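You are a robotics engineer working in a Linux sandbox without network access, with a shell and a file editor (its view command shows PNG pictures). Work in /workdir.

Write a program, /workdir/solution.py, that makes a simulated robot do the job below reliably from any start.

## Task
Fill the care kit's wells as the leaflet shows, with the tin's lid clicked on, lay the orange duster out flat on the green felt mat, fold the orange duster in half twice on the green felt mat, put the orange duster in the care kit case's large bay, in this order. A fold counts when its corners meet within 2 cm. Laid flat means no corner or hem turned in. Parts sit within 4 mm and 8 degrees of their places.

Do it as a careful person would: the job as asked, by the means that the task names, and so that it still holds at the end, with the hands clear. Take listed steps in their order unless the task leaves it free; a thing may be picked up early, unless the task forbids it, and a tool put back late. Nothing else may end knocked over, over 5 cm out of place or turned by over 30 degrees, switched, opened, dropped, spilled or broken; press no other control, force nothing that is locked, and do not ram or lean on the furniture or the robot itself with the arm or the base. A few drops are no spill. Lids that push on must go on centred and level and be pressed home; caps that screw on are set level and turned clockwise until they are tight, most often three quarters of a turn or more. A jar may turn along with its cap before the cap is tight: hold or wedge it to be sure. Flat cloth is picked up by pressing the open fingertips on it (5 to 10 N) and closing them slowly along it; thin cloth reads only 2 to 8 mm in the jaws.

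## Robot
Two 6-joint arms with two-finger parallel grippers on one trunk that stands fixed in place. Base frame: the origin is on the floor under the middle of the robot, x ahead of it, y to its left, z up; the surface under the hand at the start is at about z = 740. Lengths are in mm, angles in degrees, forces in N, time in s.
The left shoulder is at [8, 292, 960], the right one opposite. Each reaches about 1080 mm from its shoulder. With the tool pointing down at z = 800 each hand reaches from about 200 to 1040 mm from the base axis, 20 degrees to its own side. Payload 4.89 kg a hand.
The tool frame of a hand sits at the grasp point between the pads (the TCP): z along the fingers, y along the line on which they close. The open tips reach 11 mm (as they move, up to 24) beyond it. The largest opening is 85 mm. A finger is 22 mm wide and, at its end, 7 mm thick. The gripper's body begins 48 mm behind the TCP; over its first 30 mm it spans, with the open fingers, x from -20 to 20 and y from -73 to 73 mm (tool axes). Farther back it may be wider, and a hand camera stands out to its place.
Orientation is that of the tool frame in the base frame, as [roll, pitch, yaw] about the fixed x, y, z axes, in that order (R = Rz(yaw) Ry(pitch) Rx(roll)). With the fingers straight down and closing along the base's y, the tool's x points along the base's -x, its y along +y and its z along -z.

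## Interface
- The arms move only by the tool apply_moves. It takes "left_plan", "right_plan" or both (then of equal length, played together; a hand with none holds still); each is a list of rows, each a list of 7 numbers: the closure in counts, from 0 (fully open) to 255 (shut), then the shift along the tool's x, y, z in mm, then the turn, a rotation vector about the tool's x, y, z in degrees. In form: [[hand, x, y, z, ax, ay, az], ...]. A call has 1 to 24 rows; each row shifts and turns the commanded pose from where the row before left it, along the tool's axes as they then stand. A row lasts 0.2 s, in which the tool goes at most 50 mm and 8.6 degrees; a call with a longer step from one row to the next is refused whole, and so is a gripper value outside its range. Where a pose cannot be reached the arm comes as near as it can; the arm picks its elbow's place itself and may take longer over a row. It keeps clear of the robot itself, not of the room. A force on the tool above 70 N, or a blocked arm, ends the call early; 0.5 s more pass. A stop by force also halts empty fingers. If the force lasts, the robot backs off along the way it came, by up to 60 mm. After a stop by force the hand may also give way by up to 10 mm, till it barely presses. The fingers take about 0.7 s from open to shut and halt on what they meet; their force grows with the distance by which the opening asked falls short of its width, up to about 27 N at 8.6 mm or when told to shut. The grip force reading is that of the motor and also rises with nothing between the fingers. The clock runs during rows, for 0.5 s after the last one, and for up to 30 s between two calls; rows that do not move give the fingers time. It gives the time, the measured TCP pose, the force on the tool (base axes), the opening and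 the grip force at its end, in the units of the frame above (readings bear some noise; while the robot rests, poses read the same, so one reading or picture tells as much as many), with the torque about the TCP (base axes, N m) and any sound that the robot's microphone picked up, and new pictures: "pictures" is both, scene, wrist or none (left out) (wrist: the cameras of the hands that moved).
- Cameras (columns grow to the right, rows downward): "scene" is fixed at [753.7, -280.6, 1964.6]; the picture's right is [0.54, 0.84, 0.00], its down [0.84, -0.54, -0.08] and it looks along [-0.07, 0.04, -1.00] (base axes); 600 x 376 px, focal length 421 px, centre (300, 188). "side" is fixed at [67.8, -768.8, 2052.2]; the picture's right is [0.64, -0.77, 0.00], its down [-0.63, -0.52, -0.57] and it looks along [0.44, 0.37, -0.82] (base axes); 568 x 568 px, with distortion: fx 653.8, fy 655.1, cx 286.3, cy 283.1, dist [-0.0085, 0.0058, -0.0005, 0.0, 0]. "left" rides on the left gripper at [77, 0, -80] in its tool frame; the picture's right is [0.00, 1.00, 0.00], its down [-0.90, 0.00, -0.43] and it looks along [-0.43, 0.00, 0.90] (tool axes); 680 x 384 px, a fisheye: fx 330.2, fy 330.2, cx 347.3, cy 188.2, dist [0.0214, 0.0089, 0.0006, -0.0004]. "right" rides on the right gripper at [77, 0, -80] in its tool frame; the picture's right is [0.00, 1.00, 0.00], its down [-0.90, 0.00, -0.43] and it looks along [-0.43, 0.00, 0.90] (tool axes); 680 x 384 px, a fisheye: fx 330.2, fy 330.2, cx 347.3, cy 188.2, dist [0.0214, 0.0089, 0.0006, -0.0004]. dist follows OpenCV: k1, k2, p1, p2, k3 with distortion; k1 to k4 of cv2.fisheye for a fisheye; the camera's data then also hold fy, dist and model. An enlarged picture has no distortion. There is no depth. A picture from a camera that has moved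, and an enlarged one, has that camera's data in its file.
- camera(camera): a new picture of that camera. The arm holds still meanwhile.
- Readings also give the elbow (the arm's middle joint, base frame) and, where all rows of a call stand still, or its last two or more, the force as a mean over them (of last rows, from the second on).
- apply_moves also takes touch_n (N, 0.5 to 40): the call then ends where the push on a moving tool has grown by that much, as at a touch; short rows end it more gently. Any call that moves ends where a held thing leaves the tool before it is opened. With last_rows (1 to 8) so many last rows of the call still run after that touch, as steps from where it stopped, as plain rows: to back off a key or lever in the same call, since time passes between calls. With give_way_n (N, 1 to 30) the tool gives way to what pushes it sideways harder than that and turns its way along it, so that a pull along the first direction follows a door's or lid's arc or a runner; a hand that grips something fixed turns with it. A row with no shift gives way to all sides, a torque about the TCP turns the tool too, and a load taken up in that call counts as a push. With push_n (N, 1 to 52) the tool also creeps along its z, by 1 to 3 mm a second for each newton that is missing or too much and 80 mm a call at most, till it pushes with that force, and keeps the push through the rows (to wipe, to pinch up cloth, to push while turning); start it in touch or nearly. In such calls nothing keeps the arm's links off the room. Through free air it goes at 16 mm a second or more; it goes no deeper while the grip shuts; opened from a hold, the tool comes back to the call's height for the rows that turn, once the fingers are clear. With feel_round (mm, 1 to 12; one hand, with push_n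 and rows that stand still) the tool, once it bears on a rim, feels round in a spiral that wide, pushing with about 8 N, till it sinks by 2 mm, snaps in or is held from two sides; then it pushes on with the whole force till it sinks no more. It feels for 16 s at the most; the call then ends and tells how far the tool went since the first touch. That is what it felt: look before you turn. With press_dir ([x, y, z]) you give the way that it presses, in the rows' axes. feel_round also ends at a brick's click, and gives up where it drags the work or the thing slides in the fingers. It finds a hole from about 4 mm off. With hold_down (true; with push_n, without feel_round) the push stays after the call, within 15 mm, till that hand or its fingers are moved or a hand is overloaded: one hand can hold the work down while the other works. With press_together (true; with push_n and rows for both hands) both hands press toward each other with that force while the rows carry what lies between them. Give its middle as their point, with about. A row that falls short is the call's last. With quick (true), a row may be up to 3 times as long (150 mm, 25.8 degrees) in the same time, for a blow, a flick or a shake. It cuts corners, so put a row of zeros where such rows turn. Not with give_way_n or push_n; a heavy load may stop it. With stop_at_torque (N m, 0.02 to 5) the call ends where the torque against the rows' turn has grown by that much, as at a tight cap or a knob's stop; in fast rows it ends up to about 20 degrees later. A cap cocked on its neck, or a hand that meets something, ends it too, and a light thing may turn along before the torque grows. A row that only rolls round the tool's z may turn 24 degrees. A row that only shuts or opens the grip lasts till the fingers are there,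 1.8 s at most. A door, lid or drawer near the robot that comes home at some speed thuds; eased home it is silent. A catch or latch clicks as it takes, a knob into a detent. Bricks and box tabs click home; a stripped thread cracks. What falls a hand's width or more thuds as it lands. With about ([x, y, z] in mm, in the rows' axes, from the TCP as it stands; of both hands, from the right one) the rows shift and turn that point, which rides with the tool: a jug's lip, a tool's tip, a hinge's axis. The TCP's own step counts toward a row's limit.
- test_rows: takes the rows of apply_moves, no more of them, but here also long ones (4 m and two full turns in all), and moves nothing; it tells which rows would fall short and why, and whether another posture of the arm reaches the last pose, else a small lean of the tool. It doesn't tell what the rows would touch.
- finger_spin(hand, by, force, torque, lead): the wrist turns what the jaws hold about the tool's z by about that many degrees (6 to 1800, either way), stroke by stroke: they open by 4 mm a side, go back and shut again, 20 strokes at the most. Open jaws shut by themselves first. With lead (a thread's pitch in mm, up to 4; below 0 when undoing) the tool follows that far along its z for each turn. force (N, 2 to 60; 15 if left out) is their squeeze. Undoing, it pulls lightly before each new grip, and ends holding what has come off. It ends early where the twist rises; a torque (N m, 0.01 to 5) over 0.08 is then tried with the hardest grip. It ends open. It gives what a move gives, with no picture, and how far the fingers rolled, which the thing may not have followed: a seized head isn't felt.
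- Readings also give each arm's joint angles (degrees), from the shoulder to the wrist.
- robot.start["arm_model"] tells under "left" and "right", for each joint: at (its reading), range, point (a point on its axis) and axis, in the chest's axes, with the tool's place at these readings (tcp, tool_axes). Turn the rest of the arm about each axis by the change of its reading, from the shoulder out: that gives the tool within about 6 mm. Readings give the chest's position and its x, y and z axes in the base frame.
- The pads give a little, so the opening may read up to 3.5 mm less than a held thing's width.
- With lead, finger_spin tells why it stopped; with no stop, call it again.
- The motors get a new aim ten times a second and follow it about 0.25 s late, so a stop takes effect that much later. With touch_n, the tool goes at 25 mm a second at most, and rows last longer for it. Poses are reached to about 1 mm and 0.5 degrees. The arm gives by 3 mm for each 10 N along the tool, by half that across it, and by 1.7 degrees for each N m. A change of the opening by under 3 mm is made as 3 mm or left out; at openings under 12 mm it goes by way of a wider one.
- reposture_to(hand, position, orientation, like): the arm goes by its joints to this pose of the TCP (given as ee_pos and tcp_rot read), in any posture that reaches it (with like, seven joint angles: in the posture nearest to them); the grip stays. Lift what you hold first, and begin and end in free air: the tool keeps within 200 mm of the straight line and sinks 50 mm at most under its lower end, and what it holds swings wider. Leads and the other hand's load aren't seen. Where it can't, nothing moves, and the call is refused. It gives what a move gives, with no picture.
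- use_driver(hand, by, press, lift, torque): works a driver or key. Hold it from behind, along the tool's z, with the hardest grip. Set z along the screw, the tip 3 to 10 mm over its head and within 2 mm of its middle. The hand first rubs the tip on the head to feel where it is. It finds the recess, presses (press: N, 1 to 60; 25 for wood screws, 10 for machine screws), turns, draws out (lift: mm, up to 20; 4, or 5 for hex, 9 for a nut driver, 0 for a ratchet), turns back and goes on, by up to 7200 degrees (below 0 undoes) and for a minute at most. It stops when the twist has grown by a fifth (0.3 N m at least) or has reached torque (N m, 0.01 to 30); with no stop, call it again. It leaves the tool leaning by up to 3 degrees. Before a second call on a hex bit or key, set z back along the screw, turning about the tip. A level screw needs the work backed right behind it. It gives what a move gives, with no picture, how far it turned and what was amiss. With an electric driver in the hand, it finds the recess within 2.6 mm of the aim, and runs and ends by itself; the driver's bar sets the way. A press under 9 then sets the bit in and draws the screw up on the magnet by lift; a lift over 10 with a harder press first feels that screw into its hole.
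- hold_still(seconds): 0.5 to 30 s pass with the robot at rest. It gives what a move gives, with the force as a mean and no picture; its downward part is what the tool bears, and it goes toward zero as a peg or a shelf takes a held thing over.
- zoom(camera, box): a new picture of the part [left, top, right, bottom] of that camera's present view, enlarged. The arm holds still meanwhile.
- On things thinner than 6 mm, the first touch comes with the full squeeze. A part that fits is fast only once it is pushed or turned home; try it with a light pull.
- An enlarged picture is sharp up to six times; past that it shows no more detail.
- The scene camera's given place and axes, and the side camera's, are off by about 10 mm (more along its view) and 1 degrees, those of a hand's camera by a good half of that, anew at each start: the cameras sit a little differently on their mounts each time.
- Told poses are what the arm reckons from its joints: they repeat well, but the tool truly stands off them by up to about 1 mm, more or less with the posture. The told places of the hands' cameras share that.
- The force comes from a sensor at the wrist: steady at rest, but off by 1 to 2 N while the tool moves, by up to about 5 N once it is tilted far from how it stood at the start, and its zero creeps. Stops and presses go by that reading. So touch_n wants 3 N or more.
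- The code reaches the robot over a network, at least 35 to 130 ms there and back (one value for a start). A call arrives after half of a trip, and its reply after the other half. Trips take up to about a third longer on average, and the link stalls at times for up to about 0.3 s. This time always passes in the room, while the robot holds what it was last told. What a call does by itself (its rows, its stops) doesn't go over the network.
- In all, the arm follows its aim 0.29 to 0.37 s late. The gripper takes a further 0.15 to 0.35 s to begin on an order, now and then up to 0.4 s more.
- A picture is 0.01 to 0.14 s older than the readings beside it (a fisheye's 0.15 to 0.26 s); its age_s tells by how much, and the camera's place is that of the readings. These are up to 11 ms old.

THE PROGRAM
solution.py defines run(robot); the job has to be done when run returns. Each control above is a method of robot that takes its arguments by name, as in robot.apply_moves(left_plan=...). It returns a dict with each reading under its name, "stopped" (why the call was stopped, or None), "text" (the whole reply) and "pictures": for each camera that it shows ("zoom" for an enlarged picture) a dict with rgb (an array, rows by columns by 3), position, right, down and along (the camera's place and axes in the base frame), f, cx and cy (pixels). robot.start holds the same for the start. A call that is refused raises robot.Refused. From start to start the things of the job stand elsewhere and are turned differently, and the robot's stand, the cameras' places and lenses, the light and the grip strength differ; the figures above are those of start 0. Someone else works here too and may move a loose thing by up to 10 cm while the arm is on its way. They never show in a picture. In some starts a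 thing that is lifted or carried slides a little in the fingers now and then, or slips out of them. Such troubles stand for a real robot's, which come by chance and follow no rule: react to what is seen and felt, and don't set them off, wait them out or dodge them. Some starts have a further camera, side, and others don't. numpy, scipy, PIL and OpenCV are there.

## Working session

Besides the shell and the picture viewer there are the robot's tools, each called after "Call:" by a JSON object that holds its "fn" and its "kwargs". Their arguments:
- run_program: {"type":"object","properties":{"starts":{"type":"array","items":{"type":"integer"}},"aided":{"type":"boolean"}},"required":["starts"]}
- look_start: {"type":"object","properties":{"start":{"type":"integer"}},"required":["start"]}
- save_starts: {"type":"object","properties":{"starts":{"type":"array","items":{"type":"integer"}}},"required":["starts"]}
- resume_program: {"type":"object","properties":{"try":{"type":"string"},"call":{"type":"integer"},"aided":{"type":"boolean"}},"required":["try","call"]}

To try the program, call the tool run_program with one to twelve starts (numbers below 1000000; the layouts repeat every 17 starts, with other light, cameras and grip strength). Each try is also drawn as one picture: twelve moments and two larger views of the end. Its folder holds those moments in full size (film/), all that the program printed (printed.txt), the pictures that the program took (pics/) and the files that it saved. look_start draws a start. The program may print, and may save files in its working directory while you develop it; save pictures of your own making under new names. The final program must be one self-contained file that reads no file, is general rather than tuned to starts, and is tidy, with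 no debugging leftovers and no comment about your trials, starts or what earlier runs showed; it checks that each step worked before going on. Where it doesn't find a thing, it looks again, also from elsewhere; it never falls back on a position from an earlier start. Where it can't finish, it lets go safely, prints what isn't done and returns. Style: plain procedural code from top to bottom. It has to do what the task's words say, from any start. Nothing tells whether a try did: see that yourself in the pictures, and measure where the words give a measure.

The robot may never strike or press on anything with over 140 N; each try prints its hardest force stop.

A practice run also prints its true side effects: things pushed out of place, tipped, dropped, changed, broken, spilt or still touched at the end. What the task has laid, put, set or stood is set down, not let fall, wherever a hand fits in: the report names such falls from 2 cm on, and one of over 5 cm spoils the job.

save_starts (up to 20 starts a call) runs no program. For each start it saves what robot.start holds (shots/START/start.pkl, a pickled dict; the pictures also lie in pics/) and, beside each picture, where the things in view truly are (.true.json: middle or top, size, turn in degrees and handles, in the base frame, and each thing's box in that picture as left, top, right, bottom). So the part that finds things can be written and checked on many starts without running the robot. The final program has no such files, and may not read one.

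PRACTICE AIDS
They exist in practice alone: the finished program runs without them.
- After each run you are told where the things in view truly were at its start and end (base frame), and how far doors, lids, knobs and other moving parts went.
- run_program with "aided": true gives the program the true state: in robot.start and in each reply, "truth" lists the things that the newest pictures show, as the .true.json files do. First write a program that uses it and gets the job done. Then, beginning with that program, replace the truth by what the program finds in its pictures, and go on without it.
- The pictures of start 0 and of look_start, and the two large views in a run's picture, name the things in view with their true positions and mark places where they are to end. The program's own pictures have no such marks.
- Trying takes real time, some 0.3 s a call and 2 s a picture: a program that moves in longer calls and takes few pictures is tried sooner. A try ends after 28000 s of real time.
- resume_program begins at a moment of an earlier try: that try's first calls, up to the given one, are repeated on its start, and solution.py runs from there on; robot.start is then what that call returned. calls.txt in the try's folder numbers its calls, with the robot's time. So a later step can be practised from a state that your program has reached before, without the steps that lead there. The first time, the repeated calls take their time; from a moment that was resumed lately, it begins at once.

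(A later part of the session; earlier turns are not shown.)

View /workdir/pics/all_scene.png

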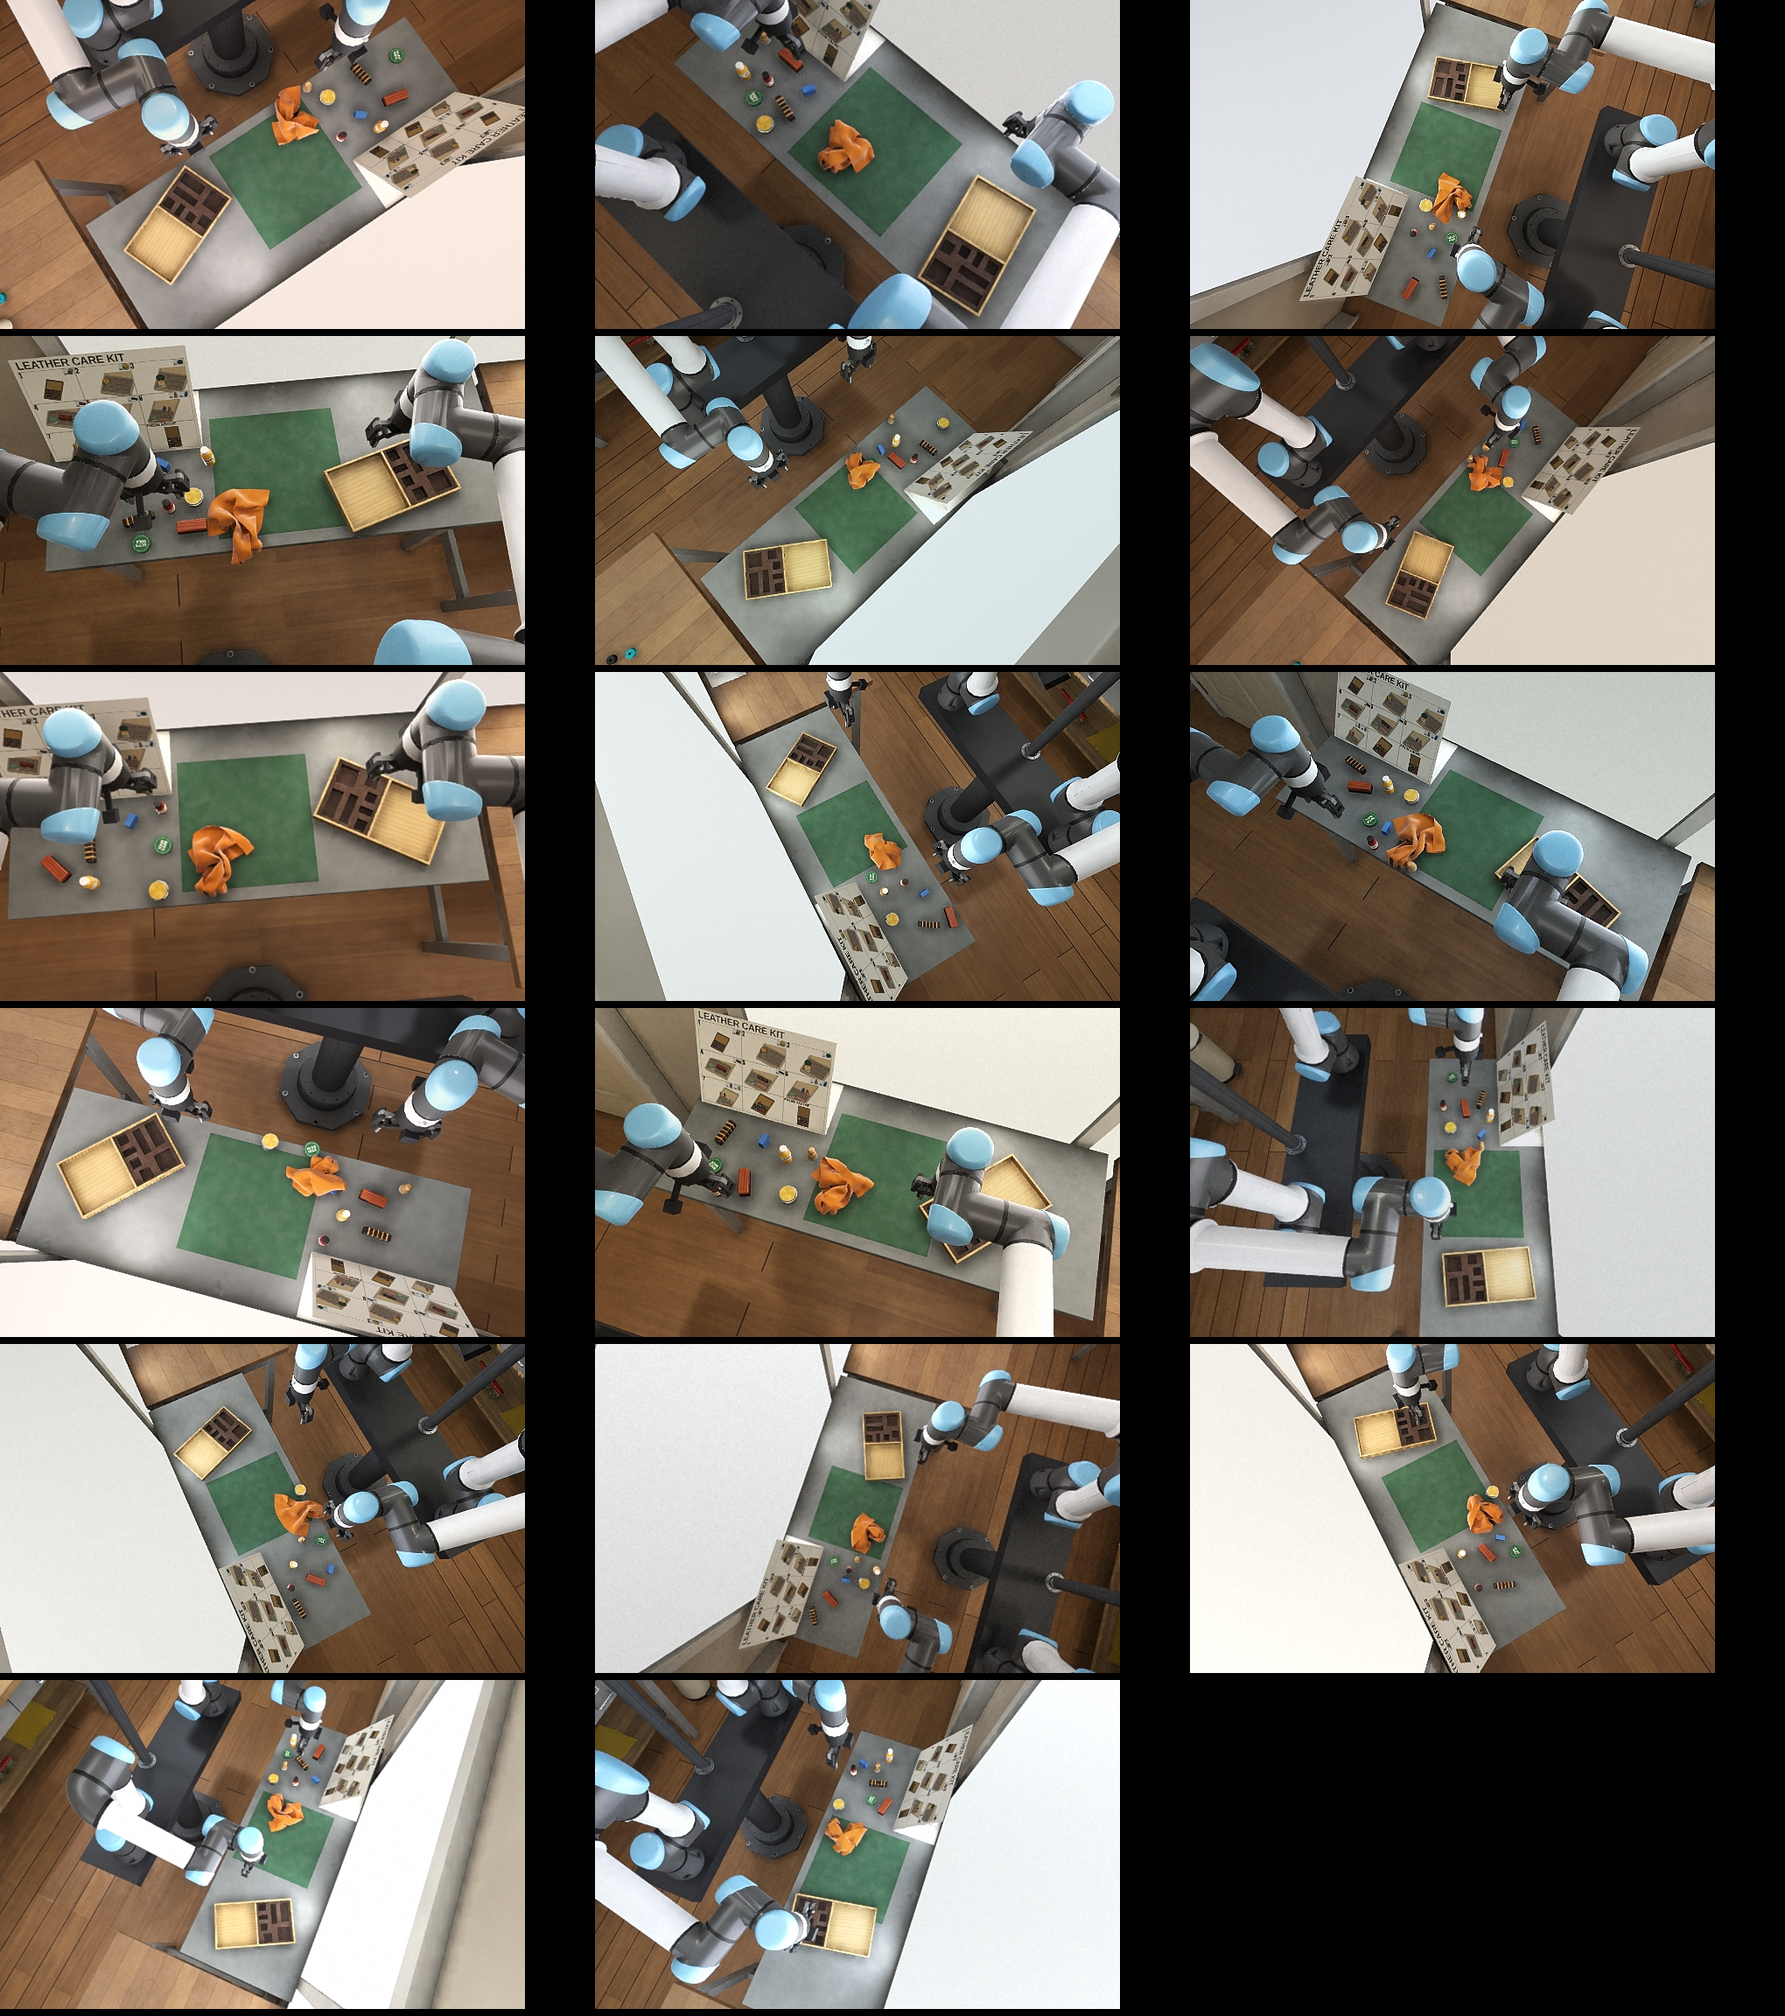

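View /workdir/pics/all_left.png

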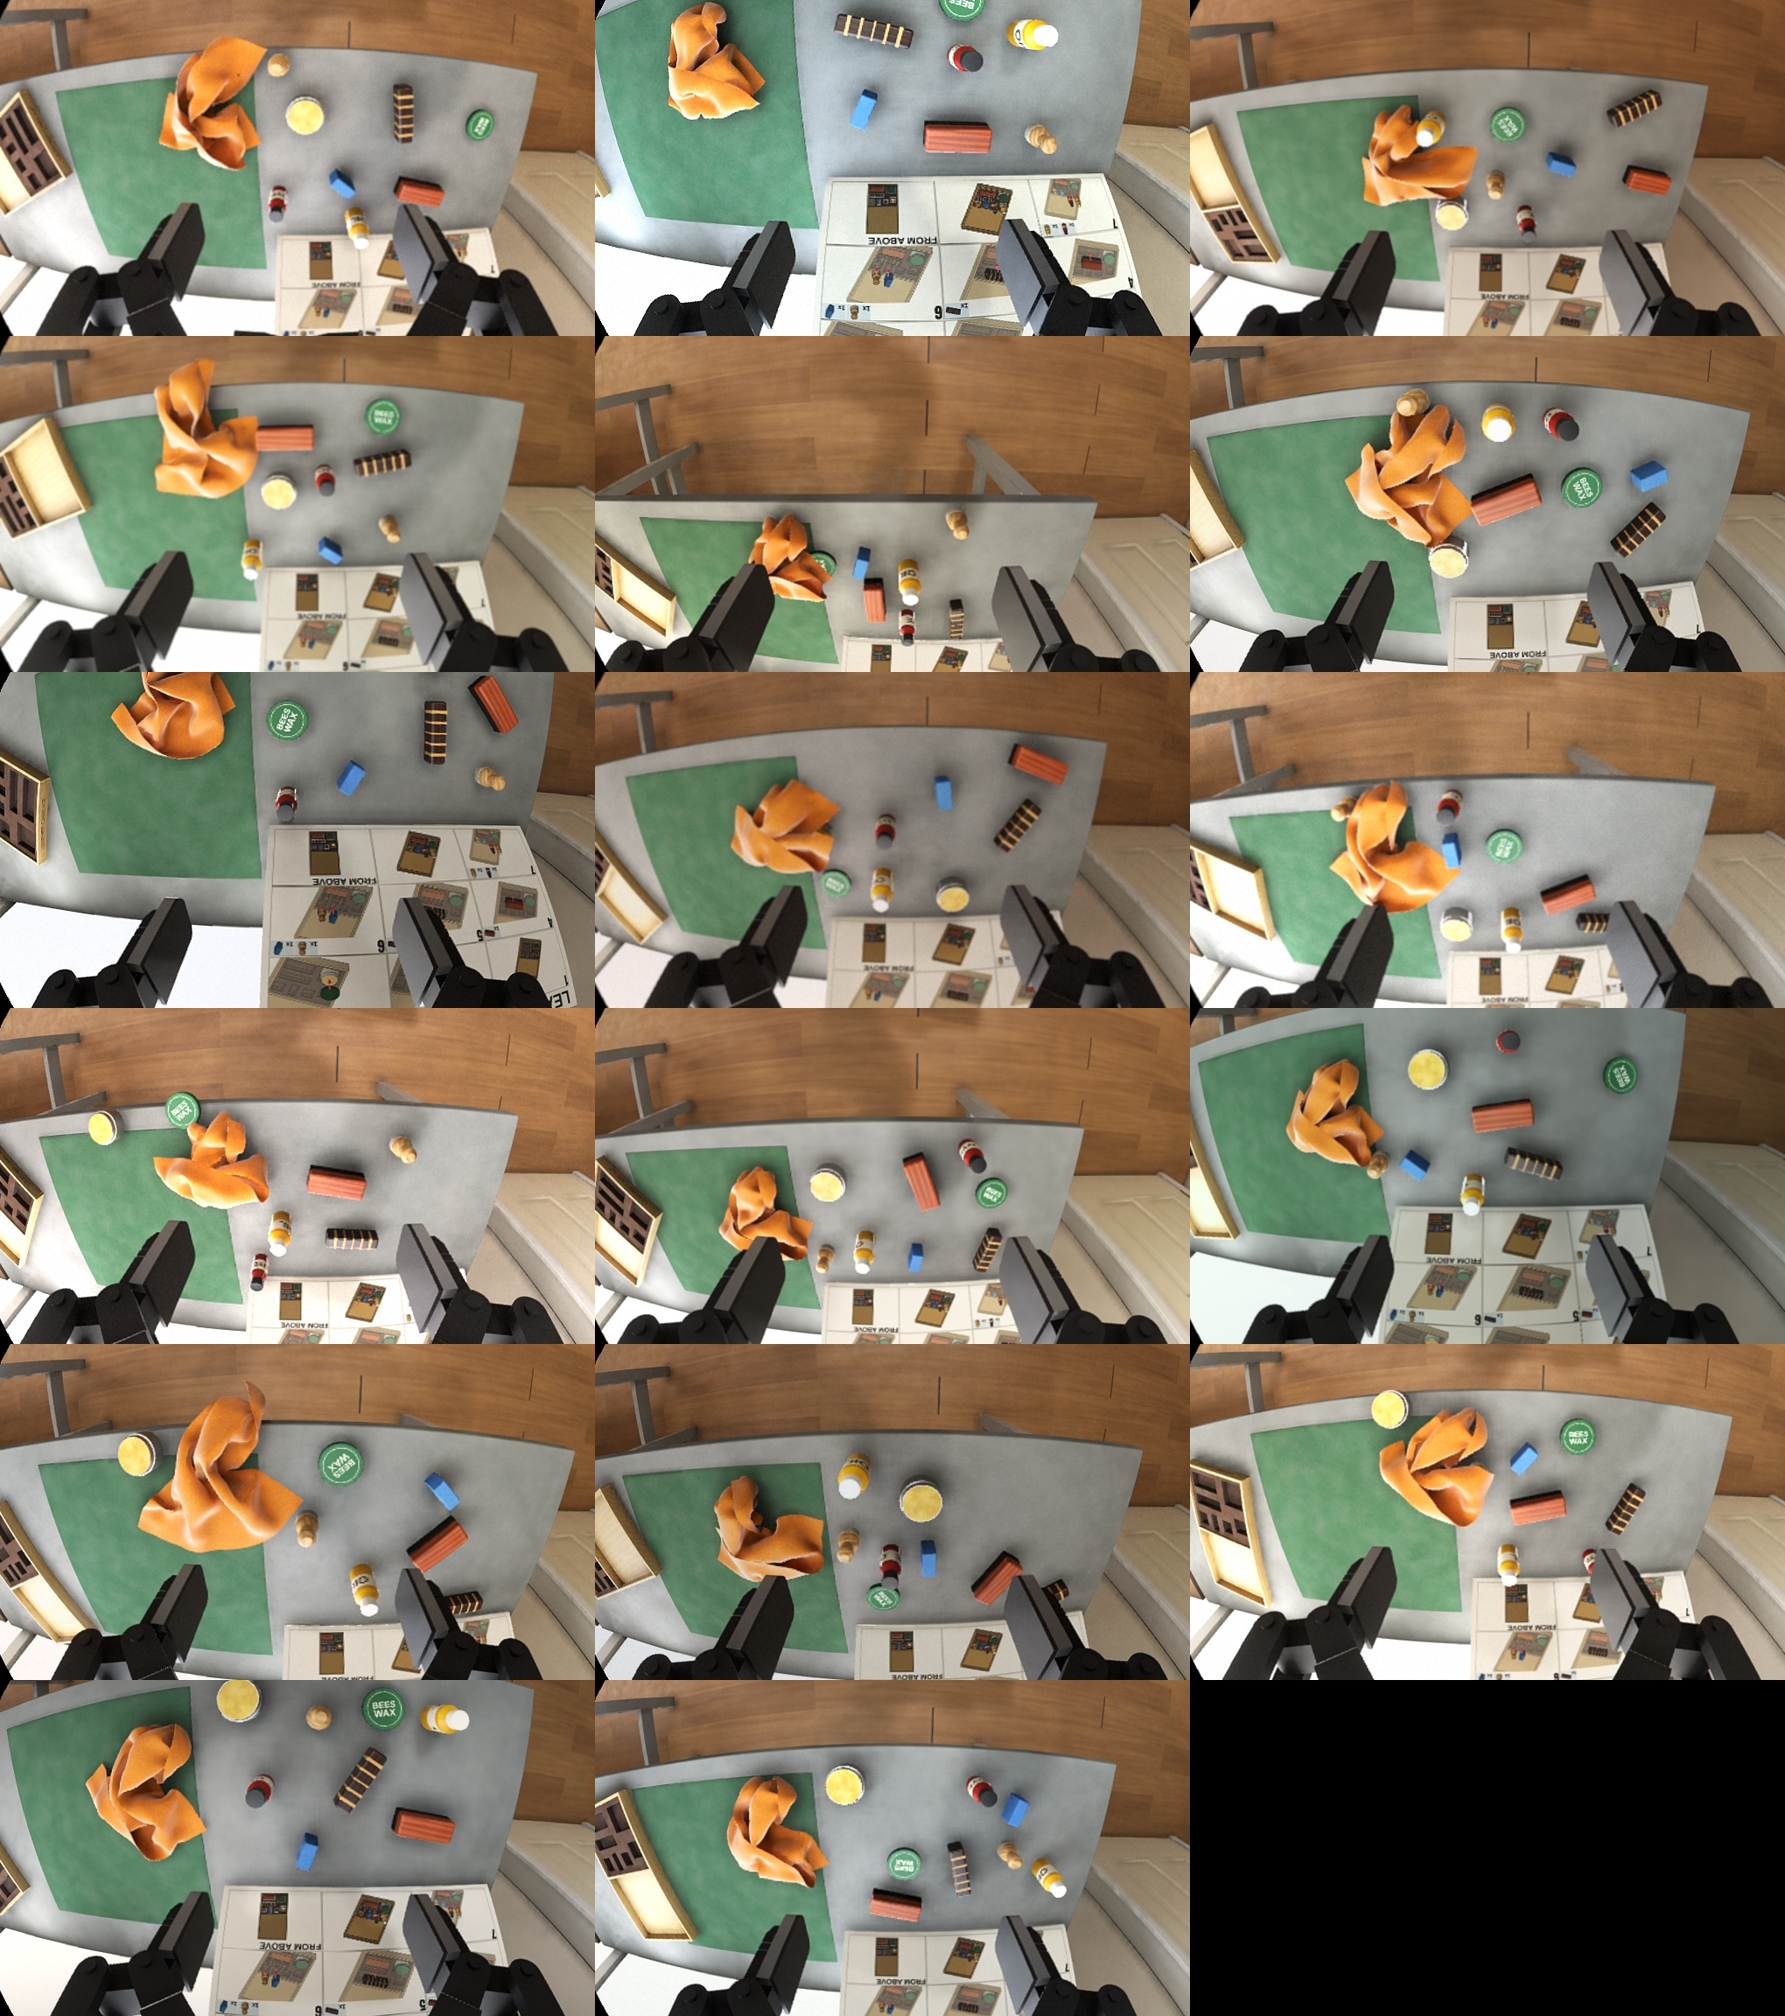

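```bash
mkdir -p /workdir/dev; cd /workdir; cat > solution.py <<'EOF'
import numpy as np, os, sys, pickle
from scipy.spatial.transform import Rotation as Rot
S={}
def note(r):
    S['r']=r; return r
def pose(h):
    r=S['r']; return np.array(r[h+'_ee_pos'],float), Rot.from_euler('xyz',r[h+'_tcp_rot'],degrees=True).as_matrix()
def down(yaw,pitch=0):
    return Rot.from_euler('z',yaw,degrees=True).as_matrix()@np.diag([-1.,1,-1])@Rot.from_euler('y',pitch,degrees=True).as_matrix()
def rows(p0,R0,p1,R1,g,step=45,ang=8):
    rv=Rot.from_matrix(R0.T@R1).as_rotvec()
    n=int(max(1,np.ceil(np.linalg.norm(p1-p0)/step),np.ceil(np.degrees(np.linalg.norm(rv))/ang)))
    out=[]
    for k in range(n):
        Rk=R0@Rot.from_rotvec(rv*k/n).as_matrix()
        out.append([g,*(Rk.T@(p1-p0)/n),*np.degrees(rv/n)])
    return [[float(v) for v in r] for r in out]
def move(robot,h,p,R,g=0,**k):
    p0,R0=pose(h); rr=rows(p0,R0,np.array(p,float),R,g)
    for i in range(0,len(rr),24):
        r=note(robot.apply_moves(**{h+'_plan':rr[i:i+24]},**k))
    p1,R1=pose(h)
    print('move',h,np.round(p),'err',np.round(p1-p,1),np.round(Rot.from_matrix(R.T@R1).as_rotvec(degrees=True),2),r['stopped'],r[h+'_joint angles'],r['clock'])
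    return r
def run(robot):
    note(robot.start)
    print(os.getcwd(), os.listdir('.'), os.path.exists('/workdir/shots'), os.cpu_count())
    print([k for k in robot.start])
    print(robot.start.get('truth'))
    r=move(robot,'left',[700,240,1050],down(180+0*90)@np.eye(3) if False else down(0,-15),pictures='wrist')
    print(r['text'])
    for box in ([170,100,520,384],):
        z=robot.zoom(camera='left',box=box)
        print({k:(v if k!='rgb' else v.shape) for k,v in z['pictures']['zoom'].items()})
    r=move(robot,'right',[600,-520,950],down(0,25),pictures='wrist')
    r=move(robot,'left',[800,240,1050],down(0,25),pictures='wrist')
    r=move(robot,'left',[700,0,1150],down(0,25),pictures='both')
    z=robot.zoom(camera='side',box=[120,40,280,220])
    print({k:(v if k!='rgb' else v.shape) for k,v in z['pictures']['zoom'].items()})
    print(z['text'])
    z=robot.zoom(camera='scene',box=[400,100,600,240])
    z=robot.zoom(camera='scene',box=[140,180,270,330])
EOF
```

```text
(no output)
```

Call:
{"fn": "run_program", "kwargs": {"starts": [0], "aided": true}}

```text
start 0: the program ran to its end; ended at 7 s after 8 calls; force stops 0; side effects: none; picture: runs/002_start0/film.png
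truly, at the start (base frame, mm): care kit case middle [669.0, -566.0, 753.0], turned -158.0 degrees; beeswax tin middle [591.0, 77.0, 755.0], turned -142.0 degrees; buffing brush middle [717.0, 266.0, 755.0], turned 78.0 degrees; leather oil bottle middle [770.0, 163.0, 778.0], turned 174.0 degrees; leather dye bottle middle [726.0, 36.0, 774.0], turned 170.0 degrees; wool dauber middle [523.0, 41.0, 766.0], turned -99.0 degrees; edge slicker middle [587.0, 217.0, 754.0], turned 8.0 degrees; suede eraser middle [699.0, 134.0, 757.0], turned -40.0 degrees; beeswax tin lid middle [600.0, 359.0, 744.0], turned -20.0 degrees; orange duster middle [583.0, -67.0, 758.0], its own corners [[502.0, 25.0, 749.0], [565.0, -72.0, 744.0], [556.0, -124.0, 743.0], [638.0, 12.0, 742.0]], 27% lying open; green felt mat top [720.0, -180.0, 742.0], turned -90.0 degrees; care kit case's large bay top [698.0, -639.0, 746.0], turned -158.0 degrees; kit leaflet middle [909.0, 240.0, 873.0], turned -90.0 degrees
truly, at the end (base frame, mm): care kit case middle [669.0, -566.0, 753.0], turned -158.0 degrees; beeswax tin middle [591.0, 77.0, 755.0], turned -142.0 degrees; buffing brush middle [717.0, 266.0, 755.0], turned 78.0 degrees; leather oil bottle middle [770.0, 163.0, 778.0], turned 174.0 degrees; leather dye bottle middle [726.0, 36.0, 774.0], turned 170.0 degrees; wool dauber middle [523.0, 41.0, 766.0], turned -99.0 degrees; edge slicker middle [587.0, 217.0, 754.0], turned 8.0 degrees; suede eraser middle [699.0, 134.0, 757.0], turned -40.0 degrees; beeswax tin lid middle [600.0, 359.0, 744.0], turned -20.0 degrees; orange duster middle [583.0, -67.0, 758.0], its own corners [[502.0, 25.0, 749.0], [565.0, -72.0, 744.0], [556.0, -124.0, 743.0], [638.0, 12.0, 742.0]], 27% lying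 open; green felt mat top [720.0, -180.0, 742.0], turned -90.0 degrees; care kit case's large bay top [698.0, -639.0, 746.0], turned -158.0 degrees; kit leaflet middle [909.0, 240.0, 873.0], turned -90.0 degrees
9.0], 'yaw': -20.0, 'tilt': 0, 'foot_top_z': [740.0, 749.0]}, {'name': 'orange duster', 'centre': [583.0, -67.0, 758.0], 'corners': [[488.0, -51.0, 741.0], [631.0, -148.0, 757.0], [666.0, -10.0, 760.0], [502.0, 25.0, 749.0]], 'top_z': 802.0, 'own_corners': [[502.0, 25.0, 749.0], [565.0, -72.0, 744.0], [556.0, -124.0, 743.0], [638.0, 12.0, 742.0]], 'lies_open': 0.27}, {'name': 'green felt mat', 'top': [720.0, -180.0, 742.0], 'size': [360.0, 360.0], 'yaw': -90.0}, {'name': "care kit case's large bay", 'top': [698.0, -639.0, 746.0], 'size': [174.0, 166.0], 'yaw': -158.0}, {'name': 'kit leaflet', 'centre': [909.0, 240.0, 873.0], 'size': [420.0, 193.0, 265.0], 'yaw': -90.0, 'tilt': 0, 'foot_top_z': [740.0, 1005.0]}]
move left [ 700  240 1050] err [-0.3  0.3  0.2] [ 0.23 -0.1   0.1 ] None [4.4, 15.9, 0.0, 90.6, 121.5, 90.9, 4.1] 1.7
clock: 1.7
left_ee_pos: [699.7, 240.3, 1050.2]
left_tcp_rot: [-179.8, 15.1, 179.9]
left_ft_force: [-0.7, -0.4, -0.1]
left_torque: [0.09, -0.13, 0.01]
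left_finger_gap: 85.2
left_grip_force: 0.0
left_joint angles: [4.4, 15.9, 0.0, 90.6, 121.5, 90.9, 4.1]
left_elbow: [175.2, 404.0, 1369.0]
right_ee_pos: [535.1, -353.7, 1052.0]
right_tcp_rot: [-180.0, -0.1, 180.0]
right_ft_force: [-0.6, -0.1, -0.4]
right_torque: [0.03, -0.09, 0.0]
right_finger_gap: 85.2
right_grip_force: 0.0
right_joint angles: [-8.3, -2.8, 0.0, 106.1, 103.2, 90.0, -8.2]
right_elbow: [41.0, -409.8, 1384.7]
left joints allow a turn about the tool's z of: [180.0, -170.0]
chest position: [-0.1, -0.1, 960.0]
chest axes: [[1.0, 0.0, 0.0], [0.0, 1.0, 0.0], [0.0, 0.0, 1.0]]
{'position': array([ 605. ,  240.3, 1107.1]), 'right': array([ 0.0025,  1.    , -0.0031]), 'down': array([7.590e-01, 2.000e-04, 6.511e-01]), 'along': array([ 0.6511, -0.0039, -0.759 ]), 'f': 513.3, 'cx': 345.2, 'cy': 226.3, 'age_s': 0.17, 'rgb': (680, 680, 3)}
move right [ 600 -520  950] err [ 0.  -0.4  0.6] [-0.04 -0.2   0.09] None [-20.9, 24.5, 0.0, 86.0, 87.1, 98.5, -19.0] 3.5
move left [ 800  240 1050] err [-8.   0.  -0.7] [-0.02 -3.4  -0.19] None [3.2, 61.9, 0.0, 5.5, 45.8, 88.8, 3.1] 5.5
move left [ 700    0 1150] err [ 75.9 206.3 -87. ] [ 0.04 -3.   -0.09] None [5.6, 62.1, 0.0, 2.8, 43.0, 87.9, 5.3] 7.0
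{'position': array([  67.8, -768.8, 2052.2]), 'right': array([ 0.6366, -0.7712,  0.    ]), 'down': array([-0.631 , -0.5209, -0.575 ]), 'along': array([ 0.4434,  0.366 , -0.8182]), 'f': 2064.6, 'cx': 556.7, 'cy': 766.7, 'age_s': 0.084, 'rgb': (568, 568, 3)}
3.16 times; it has an f, cx and cy of its own
```

```bash
cd /workdir; ls -R runs/002_start0; head -c 700 runs/002_start0/printed.txt; cat runs/002_start0/calls.txt; cat runs/002_start0/pics/*zoom*.json | head -c 2000
```

```text
runs/002_start0:
calls.txt
film
film.png
pics
printed.txt
solution.py

runs/002_start0/film:
00_0s.png
01_0s.png
02_6s.png
03_6s.png
04_6s.png
05_6s.png
06_7s.png
07_7s.png
08_7s.png
09_7s.png
10_7s.png
11_7s.png

runs/002_start0/pics:
000_left.json
000_left.png
000_right.json
000_right.png
000_scene.json
000_scene.png
000_side.json
000_side.png
001_left.json
001_left.png
002_zoom.json
002_zoom.png
003_right.json
003_right.png
004_left.json
004_left.png
006_left.json
006_left.png
006_scene.json
006_scene.png
007_zoom.json
007_zoom.png
008_zoom.json
008_zoom.png
009_zoom.json
009_zoom.png
/workdir/runs/002_start0 ['.link', 'solution.py', 'printed.txt', 'pics'] True 2
['stopped', 'text', 'clock', 'left_ee_pos', 'left_tcp_rot', 'left_ft_force', 'left_torque', 'left_finger_gap', 'left_grip_force', 'left_joint angles', 'left_elbow', 'right_ee_pos', 'right_tcp_rot', 'right_ft_force', 'right_torque', 'right_finger_gap', 'right_grip_force', 'right_joint angles', 'right_elbow', 'chest position', 'chest axes', 'truth', 'pictures', 'arm_model']
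[{'name': 'care kit case', 'centre': [669.0, -566.0, 753.0], 'size': [190.0, 338.0, 26.0], 'yaw': -158.0, 'tilt': 0, 'foot_top_z': [740.0, 766.0]}, {'name': 'beeswax tin', 'centre': [591.0, 77.0, 755.0], 'size': [52.0, 52.0, 30.0], 'yaw': -142.01 1.7 s apply_moves
2 1.8 s zoom
3 3.5 s apply_moves
4 5.5 s apply_moves
5 7.0 s apply_moves
6 7.1 s zoom
7 7.1 s zoom
8 7.2 s zoom
{"position": [605.0, 240.3, 1107.1], "right": [0.0025, 1.0, -0.0031], "down": [0.759, 0.0002, 0.6511], "along": [0.6511, -0.0039, -0.759], "f": 513.3, "cx": 345.2, "cy": 226.3, "age_s": 0.17}{"position": [67.8, -768.8, 2052.2], "right": [0.6366, -0.7712, 0.0], "down": [-0.631, -0.5209, -0.575], "along": [0.4434, 0.366, -0.8182], "f": 2064.6, "cx": 556.7, "cy": 766.7, "age_s": 0.084}{"position": [753.7, -280.6, 1964.6], "right": [0.5401, 0.8416, 0.0], "down": [0.8388, -0.5383, -0.0813], "along": [-0.0684, 0.0439, -0.9967], "f": 1129.7, "cx": -205.7, "cy": 236.3, "age_s": 0.054}{"position": [753.7, -280.6, 1964.6], "right": [0.5401, 0.8416, 0.0], "down": [0.8388, -0.5383, -0.0813], "along": [-0.0684, 0.0439, -0.9967], "f": 1054.4, "cx": 538.1, "cy": 20.1, "age_s": 0.048}
```

View /workdir/runs/002_start0/pics/002_zoom.png

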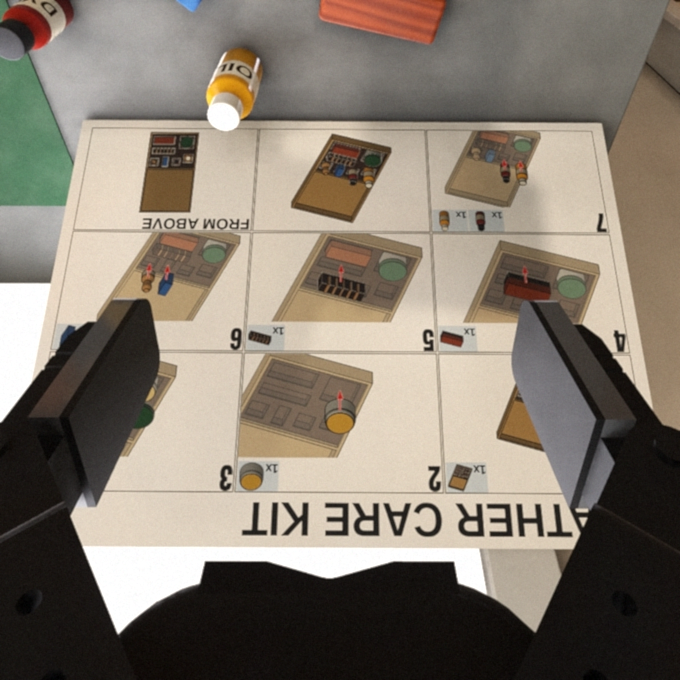

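View /workdir/runs/002_start0/pics/003_right.png

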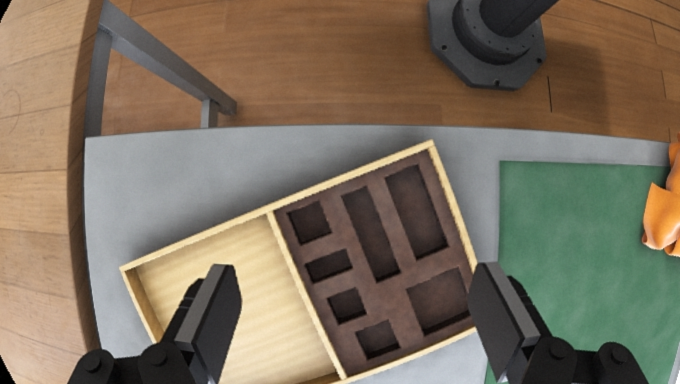

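View /workdir/runs/002_start0/pics/007_zoom.png

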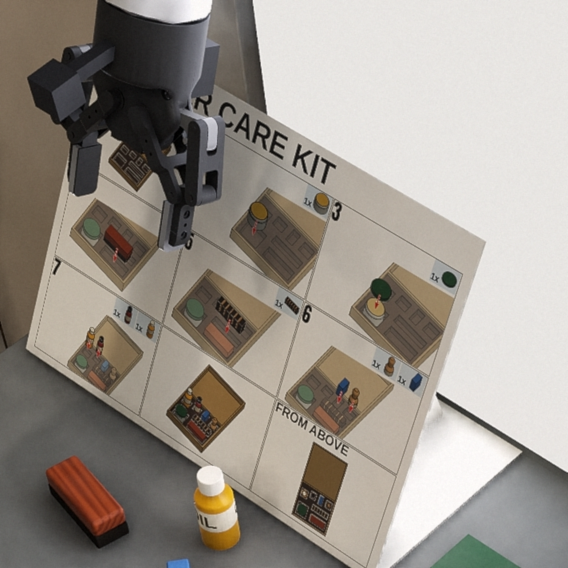

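View /workdir/runs/002_start0/film.png

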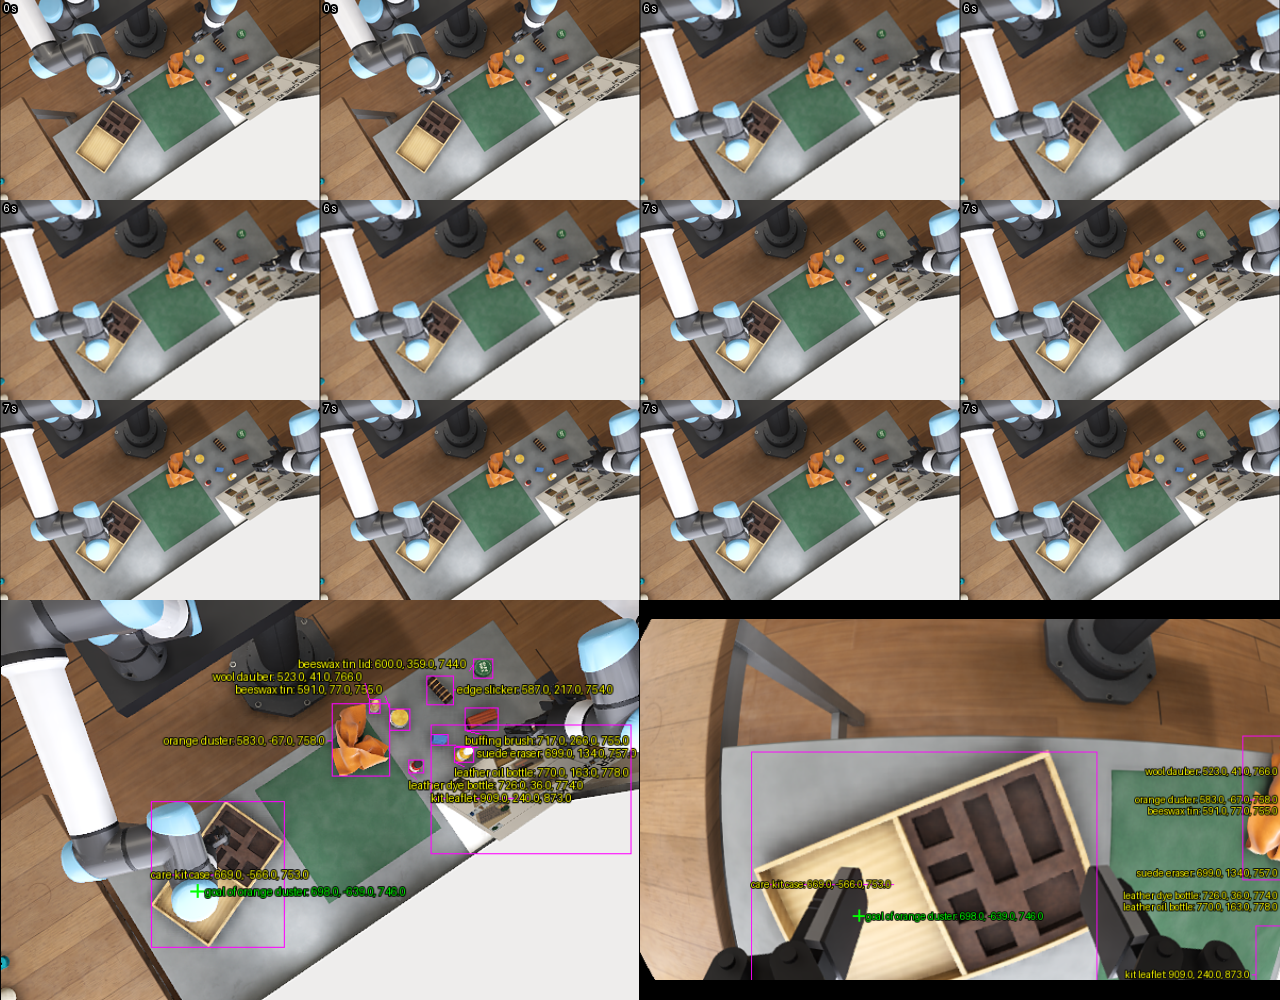

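```bash
cd /workdir; cat > dev/basic.py <<'EOF'
import numpy as np, os, sys, pickle
from scipy.spatial.transform import Rotation as Rot
S={}
def note(r):
    S['r']=r; return r
def pose(h):
    r=S['r']; return np.array(r[h+'_ee_pos'],float), Rot.from_euler('xyz',r[h+'_tcp_rot'],degrees=True).as_matrix()
def down(yaw,pitch=0):
    return Rot.from_euler('z',yaw,degrees=True).as_matrix()@np.diag([-1.,1,-1])@Rot.from_euler('y',pitch,degrees=True).as_matrix()
def rows(p0,R0,p1,R1,g,step=45,ang=8):
    rv=Rot.from_matrix(R0.T@R1).as_rotvec()
    n=int(max(1,np.ceil(np.linalg.norm(p1-p0)/step),np.ceil(np.degrees(np.linalg.norm(rv))/ang)))
    out=[]
    for k in range(n):
        Rk=R0@Rot.from_rotvec(rv*k/n).as_matrix()
        out.append([g,*(Rk.T@(p1-p0)/n),*np.degrees(rv/n)])
    return [[float(v) for v in r] for r in out]
def move(robot,h,p,R,g=0,step=45,**k):
    p0,R0=pose(h); rr=rows(p0,R0,np.array(p,float),R,g,step)
    for i in range(0,len(rr),24):
        kk=dict(k)
        if i+24<len(rr): kk.pop('pictures',None)
        r=note(robot.apply_moves(**{h+'_plan':rr[i:i+24]},**kk))
        if r['stopped']: break
    p1,R1=pose(h)
    print('move',h,np.round(p),'err',np.round(p1-p,1),np.round(Rot.from_matrix(R.T@R1).as_rotvec(degrees=True),2),r['stopped'],r[h+'_joint angles'],r['clock'],r[h+'_ft_force'],r[h+'_finger_gap'])
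    return r
EOF
cat > solution.py <<'EOF'
import sys; sys.path.insert(0,'/workdir/dev')
from basic import *
def run(robot):
    note(robot.start)
    move(robot,'left',[740,90,930],down(0,-15),pictures='wrist')
    robot.zoom(camera='left',box=[290,80,400,230])
    move(robot,'left',[740,240,930],down(0,-15),pictures='wrist')
    robot.zoom(camera='left',box=[290,80,400,230])
    move(robot,'left',[600,60,850],down(0,0),pictures='wrist')
    move(robot,'left',[560,60,830],down(0,-25),pictures='wrist')
    move(robot,'left',[600,260,830],down(0,-25),pictures='wrist')
    move(robot,'left',[640,300,830],down(0,0),pictures='wrist')
    move(robot,'right',[680,-490,880],down(22,0),pictures='wrist')
    move(robot,'right',[680,-490,880],down(-68,0),pictures='wrist')
    move(robot,'right',[680,-490,880],down(112,0),pictures='wrist')
    move(robot,'right',[600,-490,880],down(112,0),pictures='wrist')
    robot.zoom(camera='side',box=[60,170,230,340])
EOF
```

```text
(no output)
```

Call:
{"fn": "run_program", "kwargs": {"starts": [0]}}

```text
start 0: the program ran to its end; ended at 20 s after 13 calls; force stops 0; side effects: none; picture: runs/003_start0/film.png
truly, at the start (base frame, mm): care kit case middle [669.0, -566.0, 753.0], turned -158.0 degrees; beeswax tin middle [591.0, 77.0, 755.0], turned -142.0 degrees; buffing brush middle [717.0, 266.0, 755.0], turned 78.0 degrees; leather oil bottle middle [770.0, 163.0, 778.0], turned 174.0 degrees; leather dye bottle middle [726.0, 36.0, 774.0], turned 170.0 degrees; wool dauber middle [523.0, 41.0, 766.0], turned -99.0 degrees; edge slicker middle [587.0, 217.0, 754.0], turned 8.0 degrees; suede eraser middle [699.0, 134.0, 757.0], turned -40.0 degrees; beeswax tin lid middle [600.0, 359.0, 744.0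], turned -20.0 degrees; orange duster middle [583.0, -67.0, 758.0], its own corners [[502.0, 25.0, 749.0], [565.0, -72.0, 744.0], [556.0, -124.0, 743.0], [638.0, 12.0, 742.0]], 27% lying open; green felt mat top [720.0, -180.0, 742.0], turned -90.0 degrees; care kit case's large bay top [698.0, -639.0, 746.0], turned -158.0 degrees; kit leaflet middle [909.0, 240.0, 873.0], turned -90.0 degrees
truly, at the end (base frame, mm): care kit case middle [669.0, -566.0, 753.0], turned -158.0 degrees; beeswax tin middle [591.0, 77.0, 755.0], turned -142.0 degrees; buffing brush middle [717.0, 266.0, 755.0], turned 78.0 degrees; leather oil bottle middle [770.0, 163.0, 778.0], turned 174.0 degrees; leather dye bottle middle [726.0, 36.0, 774.0], turned 170.0 degrees; wool dauber middle [523.0, 41.0, 766.0], turned -99.0 degrees; edge slicker middle [587.0, 217.0, 754.0], turned 8.0 degrees; suede eraser middle [699.0, 134.0, 757.0], turned -40.0 degrees; beeswax tin lid middle [600.0, 359.0, 744.0], turned -20.0 degrees; orange duster middle [583.0, -67.0, 758.0], its own corners [[502.0, 25.0, 749.0], [565.0, -72.0, 744.0], [556.0, -124.0, 743.0], [638.0, 12.0, 742.0]], 27% lying open; green felt mat top [720.0, -180.0, 742.0], turned -90.0 degrees; care kit case's large bay top [698.0, -639.0, 746.0], turned -158.0 degrees; kit leaflet middle [909.0, 240.0, 873.0], turned -90.0 degrees
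move left [740  90 930] err [-0.3  0.2  0.4] [0.03 0.5  0.1 ] None [17.0, 34.2, 0.0, 81.7, 129.8, 94.2, 16.4] 1.7 [-0.7, -0.2, 0.1] 85.2
move left [740 240 930] err [-0.3 -0.3 -0.4] [ 0.05 -0.6  -0.19] None [4.3, 27.2, 0.0, 93.9, 136.7, 91.1, 4.3] 3.3 [-0.6, -0.7, -0.4] 85.2
move left [600  60 850] err [-0.6  0.4 -0.3] [-0.2  0.2  0. ] None [21.8, 31.1, 0.0, 95.2, 125.9, 90.1, 21.8] 5.4 [0.2, 0.3, 0.2] 85.2
move left [560  60 830] err [0.1 0.1 0.2] [ 0.1  0.  -0. ] None [27.6, 28.5, 0.0, 116.6, 167.6, 101.2, 25.3] 7.0 [0.1, 0.0, 0.2] 85.2
move left [600 260 830] err [0.2 0.8 0.1] [0.14 0.   0.09] None [3.2, 23.1, 0.0, 128.1, 176.2, 91.2, 2.8] 8.7 [-0.9, -0.1, 0.7] 85.2
move left [640 300 830] err [ 0.2 -1.4  0. ] [-0.1  0.1  0.1] None [-1.2, 26.7, 0.0, 106.2, 132.9, 90.1, -1.3] 10.2 [-0.1, 0.1, -1.0] 85.2
move right [ 680 -490  880] err [-0.2 -0.2  0.1] [-0.3  0.2  0. ] None [-18.9, 26.0, 0.0, 98.1, 123.7, 89.9, -40.9] 12.1 [-0.8, 0.5, 0.3] 85.2
move right [ 680 -490  880] err [ 0.1 -0.3 -0.2] [-0.1 -0.2  0.3] None [-18.8, 25.8, 0.0, 98.5, 124.5, 90.1, 49.4] 15.2 [-0.7, 0.4, 0.2] 85.2
move right [ 680 -490  880] err [-0.7 -1.5 -0.2] [  0.09   0.19 -53.5 ] None [-19.0, 25.7, 0.0, 98.7, 124.6, 90.0, 175.5] 19.2 [-0.2, 0.0, -0.4] 85.2
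move right [ 600 -490  880] err [78.5 -2.3 -0.3] [  0.09   0.19 -53.6 ] None [-19.1, 25.7, 0.0, 98.7, 124.6, 90.0, 175.3] 20.1 [0.1, 0.4, 0.1] 85.2
```

```bash
cd /workdir; cat > dev/mont.py <<'EOF'
import sys
from PIL import Image, ImageDraw
def mont(files,out,cols=2,scale=1.0,label=True):
    ims=[Image.open(f).convert('RGB') for f in files]
    ims=[im.resize((int(im.width*scale),int(im.height*scale)),Image.LANCZOS) for im in ims]
    w=max(i.width for i in ims);h=max(i.height for i in ims)
    M=Image.new('RGB',(w*cols,h*((len(ims)+cols-1)//cols)))
    for i,im in enumerate(ims):
        if label: ImageDraw.Draw(im).text((3,3),'/'.join(files[i].split('/')[-3::2]) if '/pics/' in files[i] else files[i].split('/')[-1],fill=(255,0,255))
        M.paste(im,((i%cols)*w,(i//cols)*h))
    M.save(out)
if __name__=='__main__':
    mont(sys.argv[4:],sys.argv[1],int(sys.argv[2]),float(sys.argv[3]))
EOF
ls runs/003_start0/pics/*.png; python3 dev/mont.py pics/m.png 2 1 runs/003_start0/pics/00[24]_zoom.png;  python3 dev/mont.py pics/m2.png 2 1 runs/003_start0/pics/00[5-8]_left.png runs/003_start0/pics/0{09,10}_right.png
```

```text
runs/003_start0/pics/000_left.png
runs/003_start0/pics/000_right.png
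runs/003_start0/pics/000_scene.png
runs/003_start0/pics/000_side.png
runs/003_start0/pics/001_left.png
runs/003_start0/pics/002_zoom.png
runs/003_start0/pics/003_left.png
runs/003_start0/pics/004_zoom.png
runs/003_start0/pics/005_left.png
runs/003_start0/pics/007_left.png
runs/003_start0/pics/008_left.png
runs/003_start0/pics/009_left.png
runs/003_start0/pics/010_right.png
runs/003_start0/pics/012_right.png
runs/003_start0/pics/013_right.png
runs/003_start0/pics/015_right.png
runs/003_start0/pics/016_zoom.pngTraceback (most recent call last):
  File "/workdir/dev/mont.py", line 13, in <module>
    mont(sys.argv[4:],sys.argv[1],int(sys.argv[2]),float(sys.argv[3]))
    ~~~~^^^^^^^^^^^^^^^^^^^^^^^^^^^^^^^^^^^^^^^^^^^^^^^^^^^^^^^^^^^^^^
  File "/workdir/dev/mont.py", line 4, in mont
    ims=[Image.open(f).convert('RGB') for f in files]
         ~~~~~~~~~~^^^
    fp = builtins.open(filename, "rb")
FileNotFoundError: [Errno 2] No such file or directory: 'runs/003_start0/pics/009_right.png'
```

View /workdir/pics/m.png

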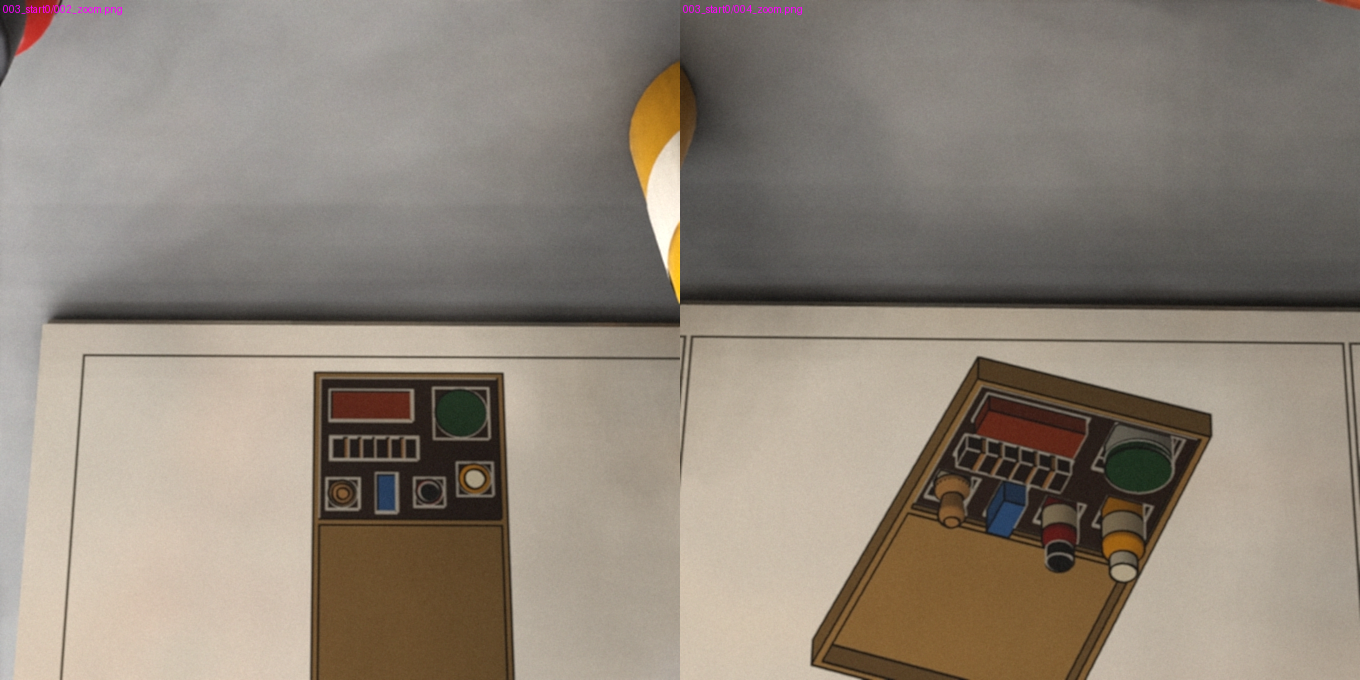

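View /workdir/pics/m2.png

```text
The path /workdir/pics/m2.png does not exist. Please provide a valid path.
```

```bash
cd /workdir; python3 dev/mont.py pics/m2.png 2 1 runs/003_start0/pics/00[5789]_left.png runs/003_start0/pics/01[02]_right.png runs/003_start0/pics/016_zoom.png
```

```text
(no output)
```

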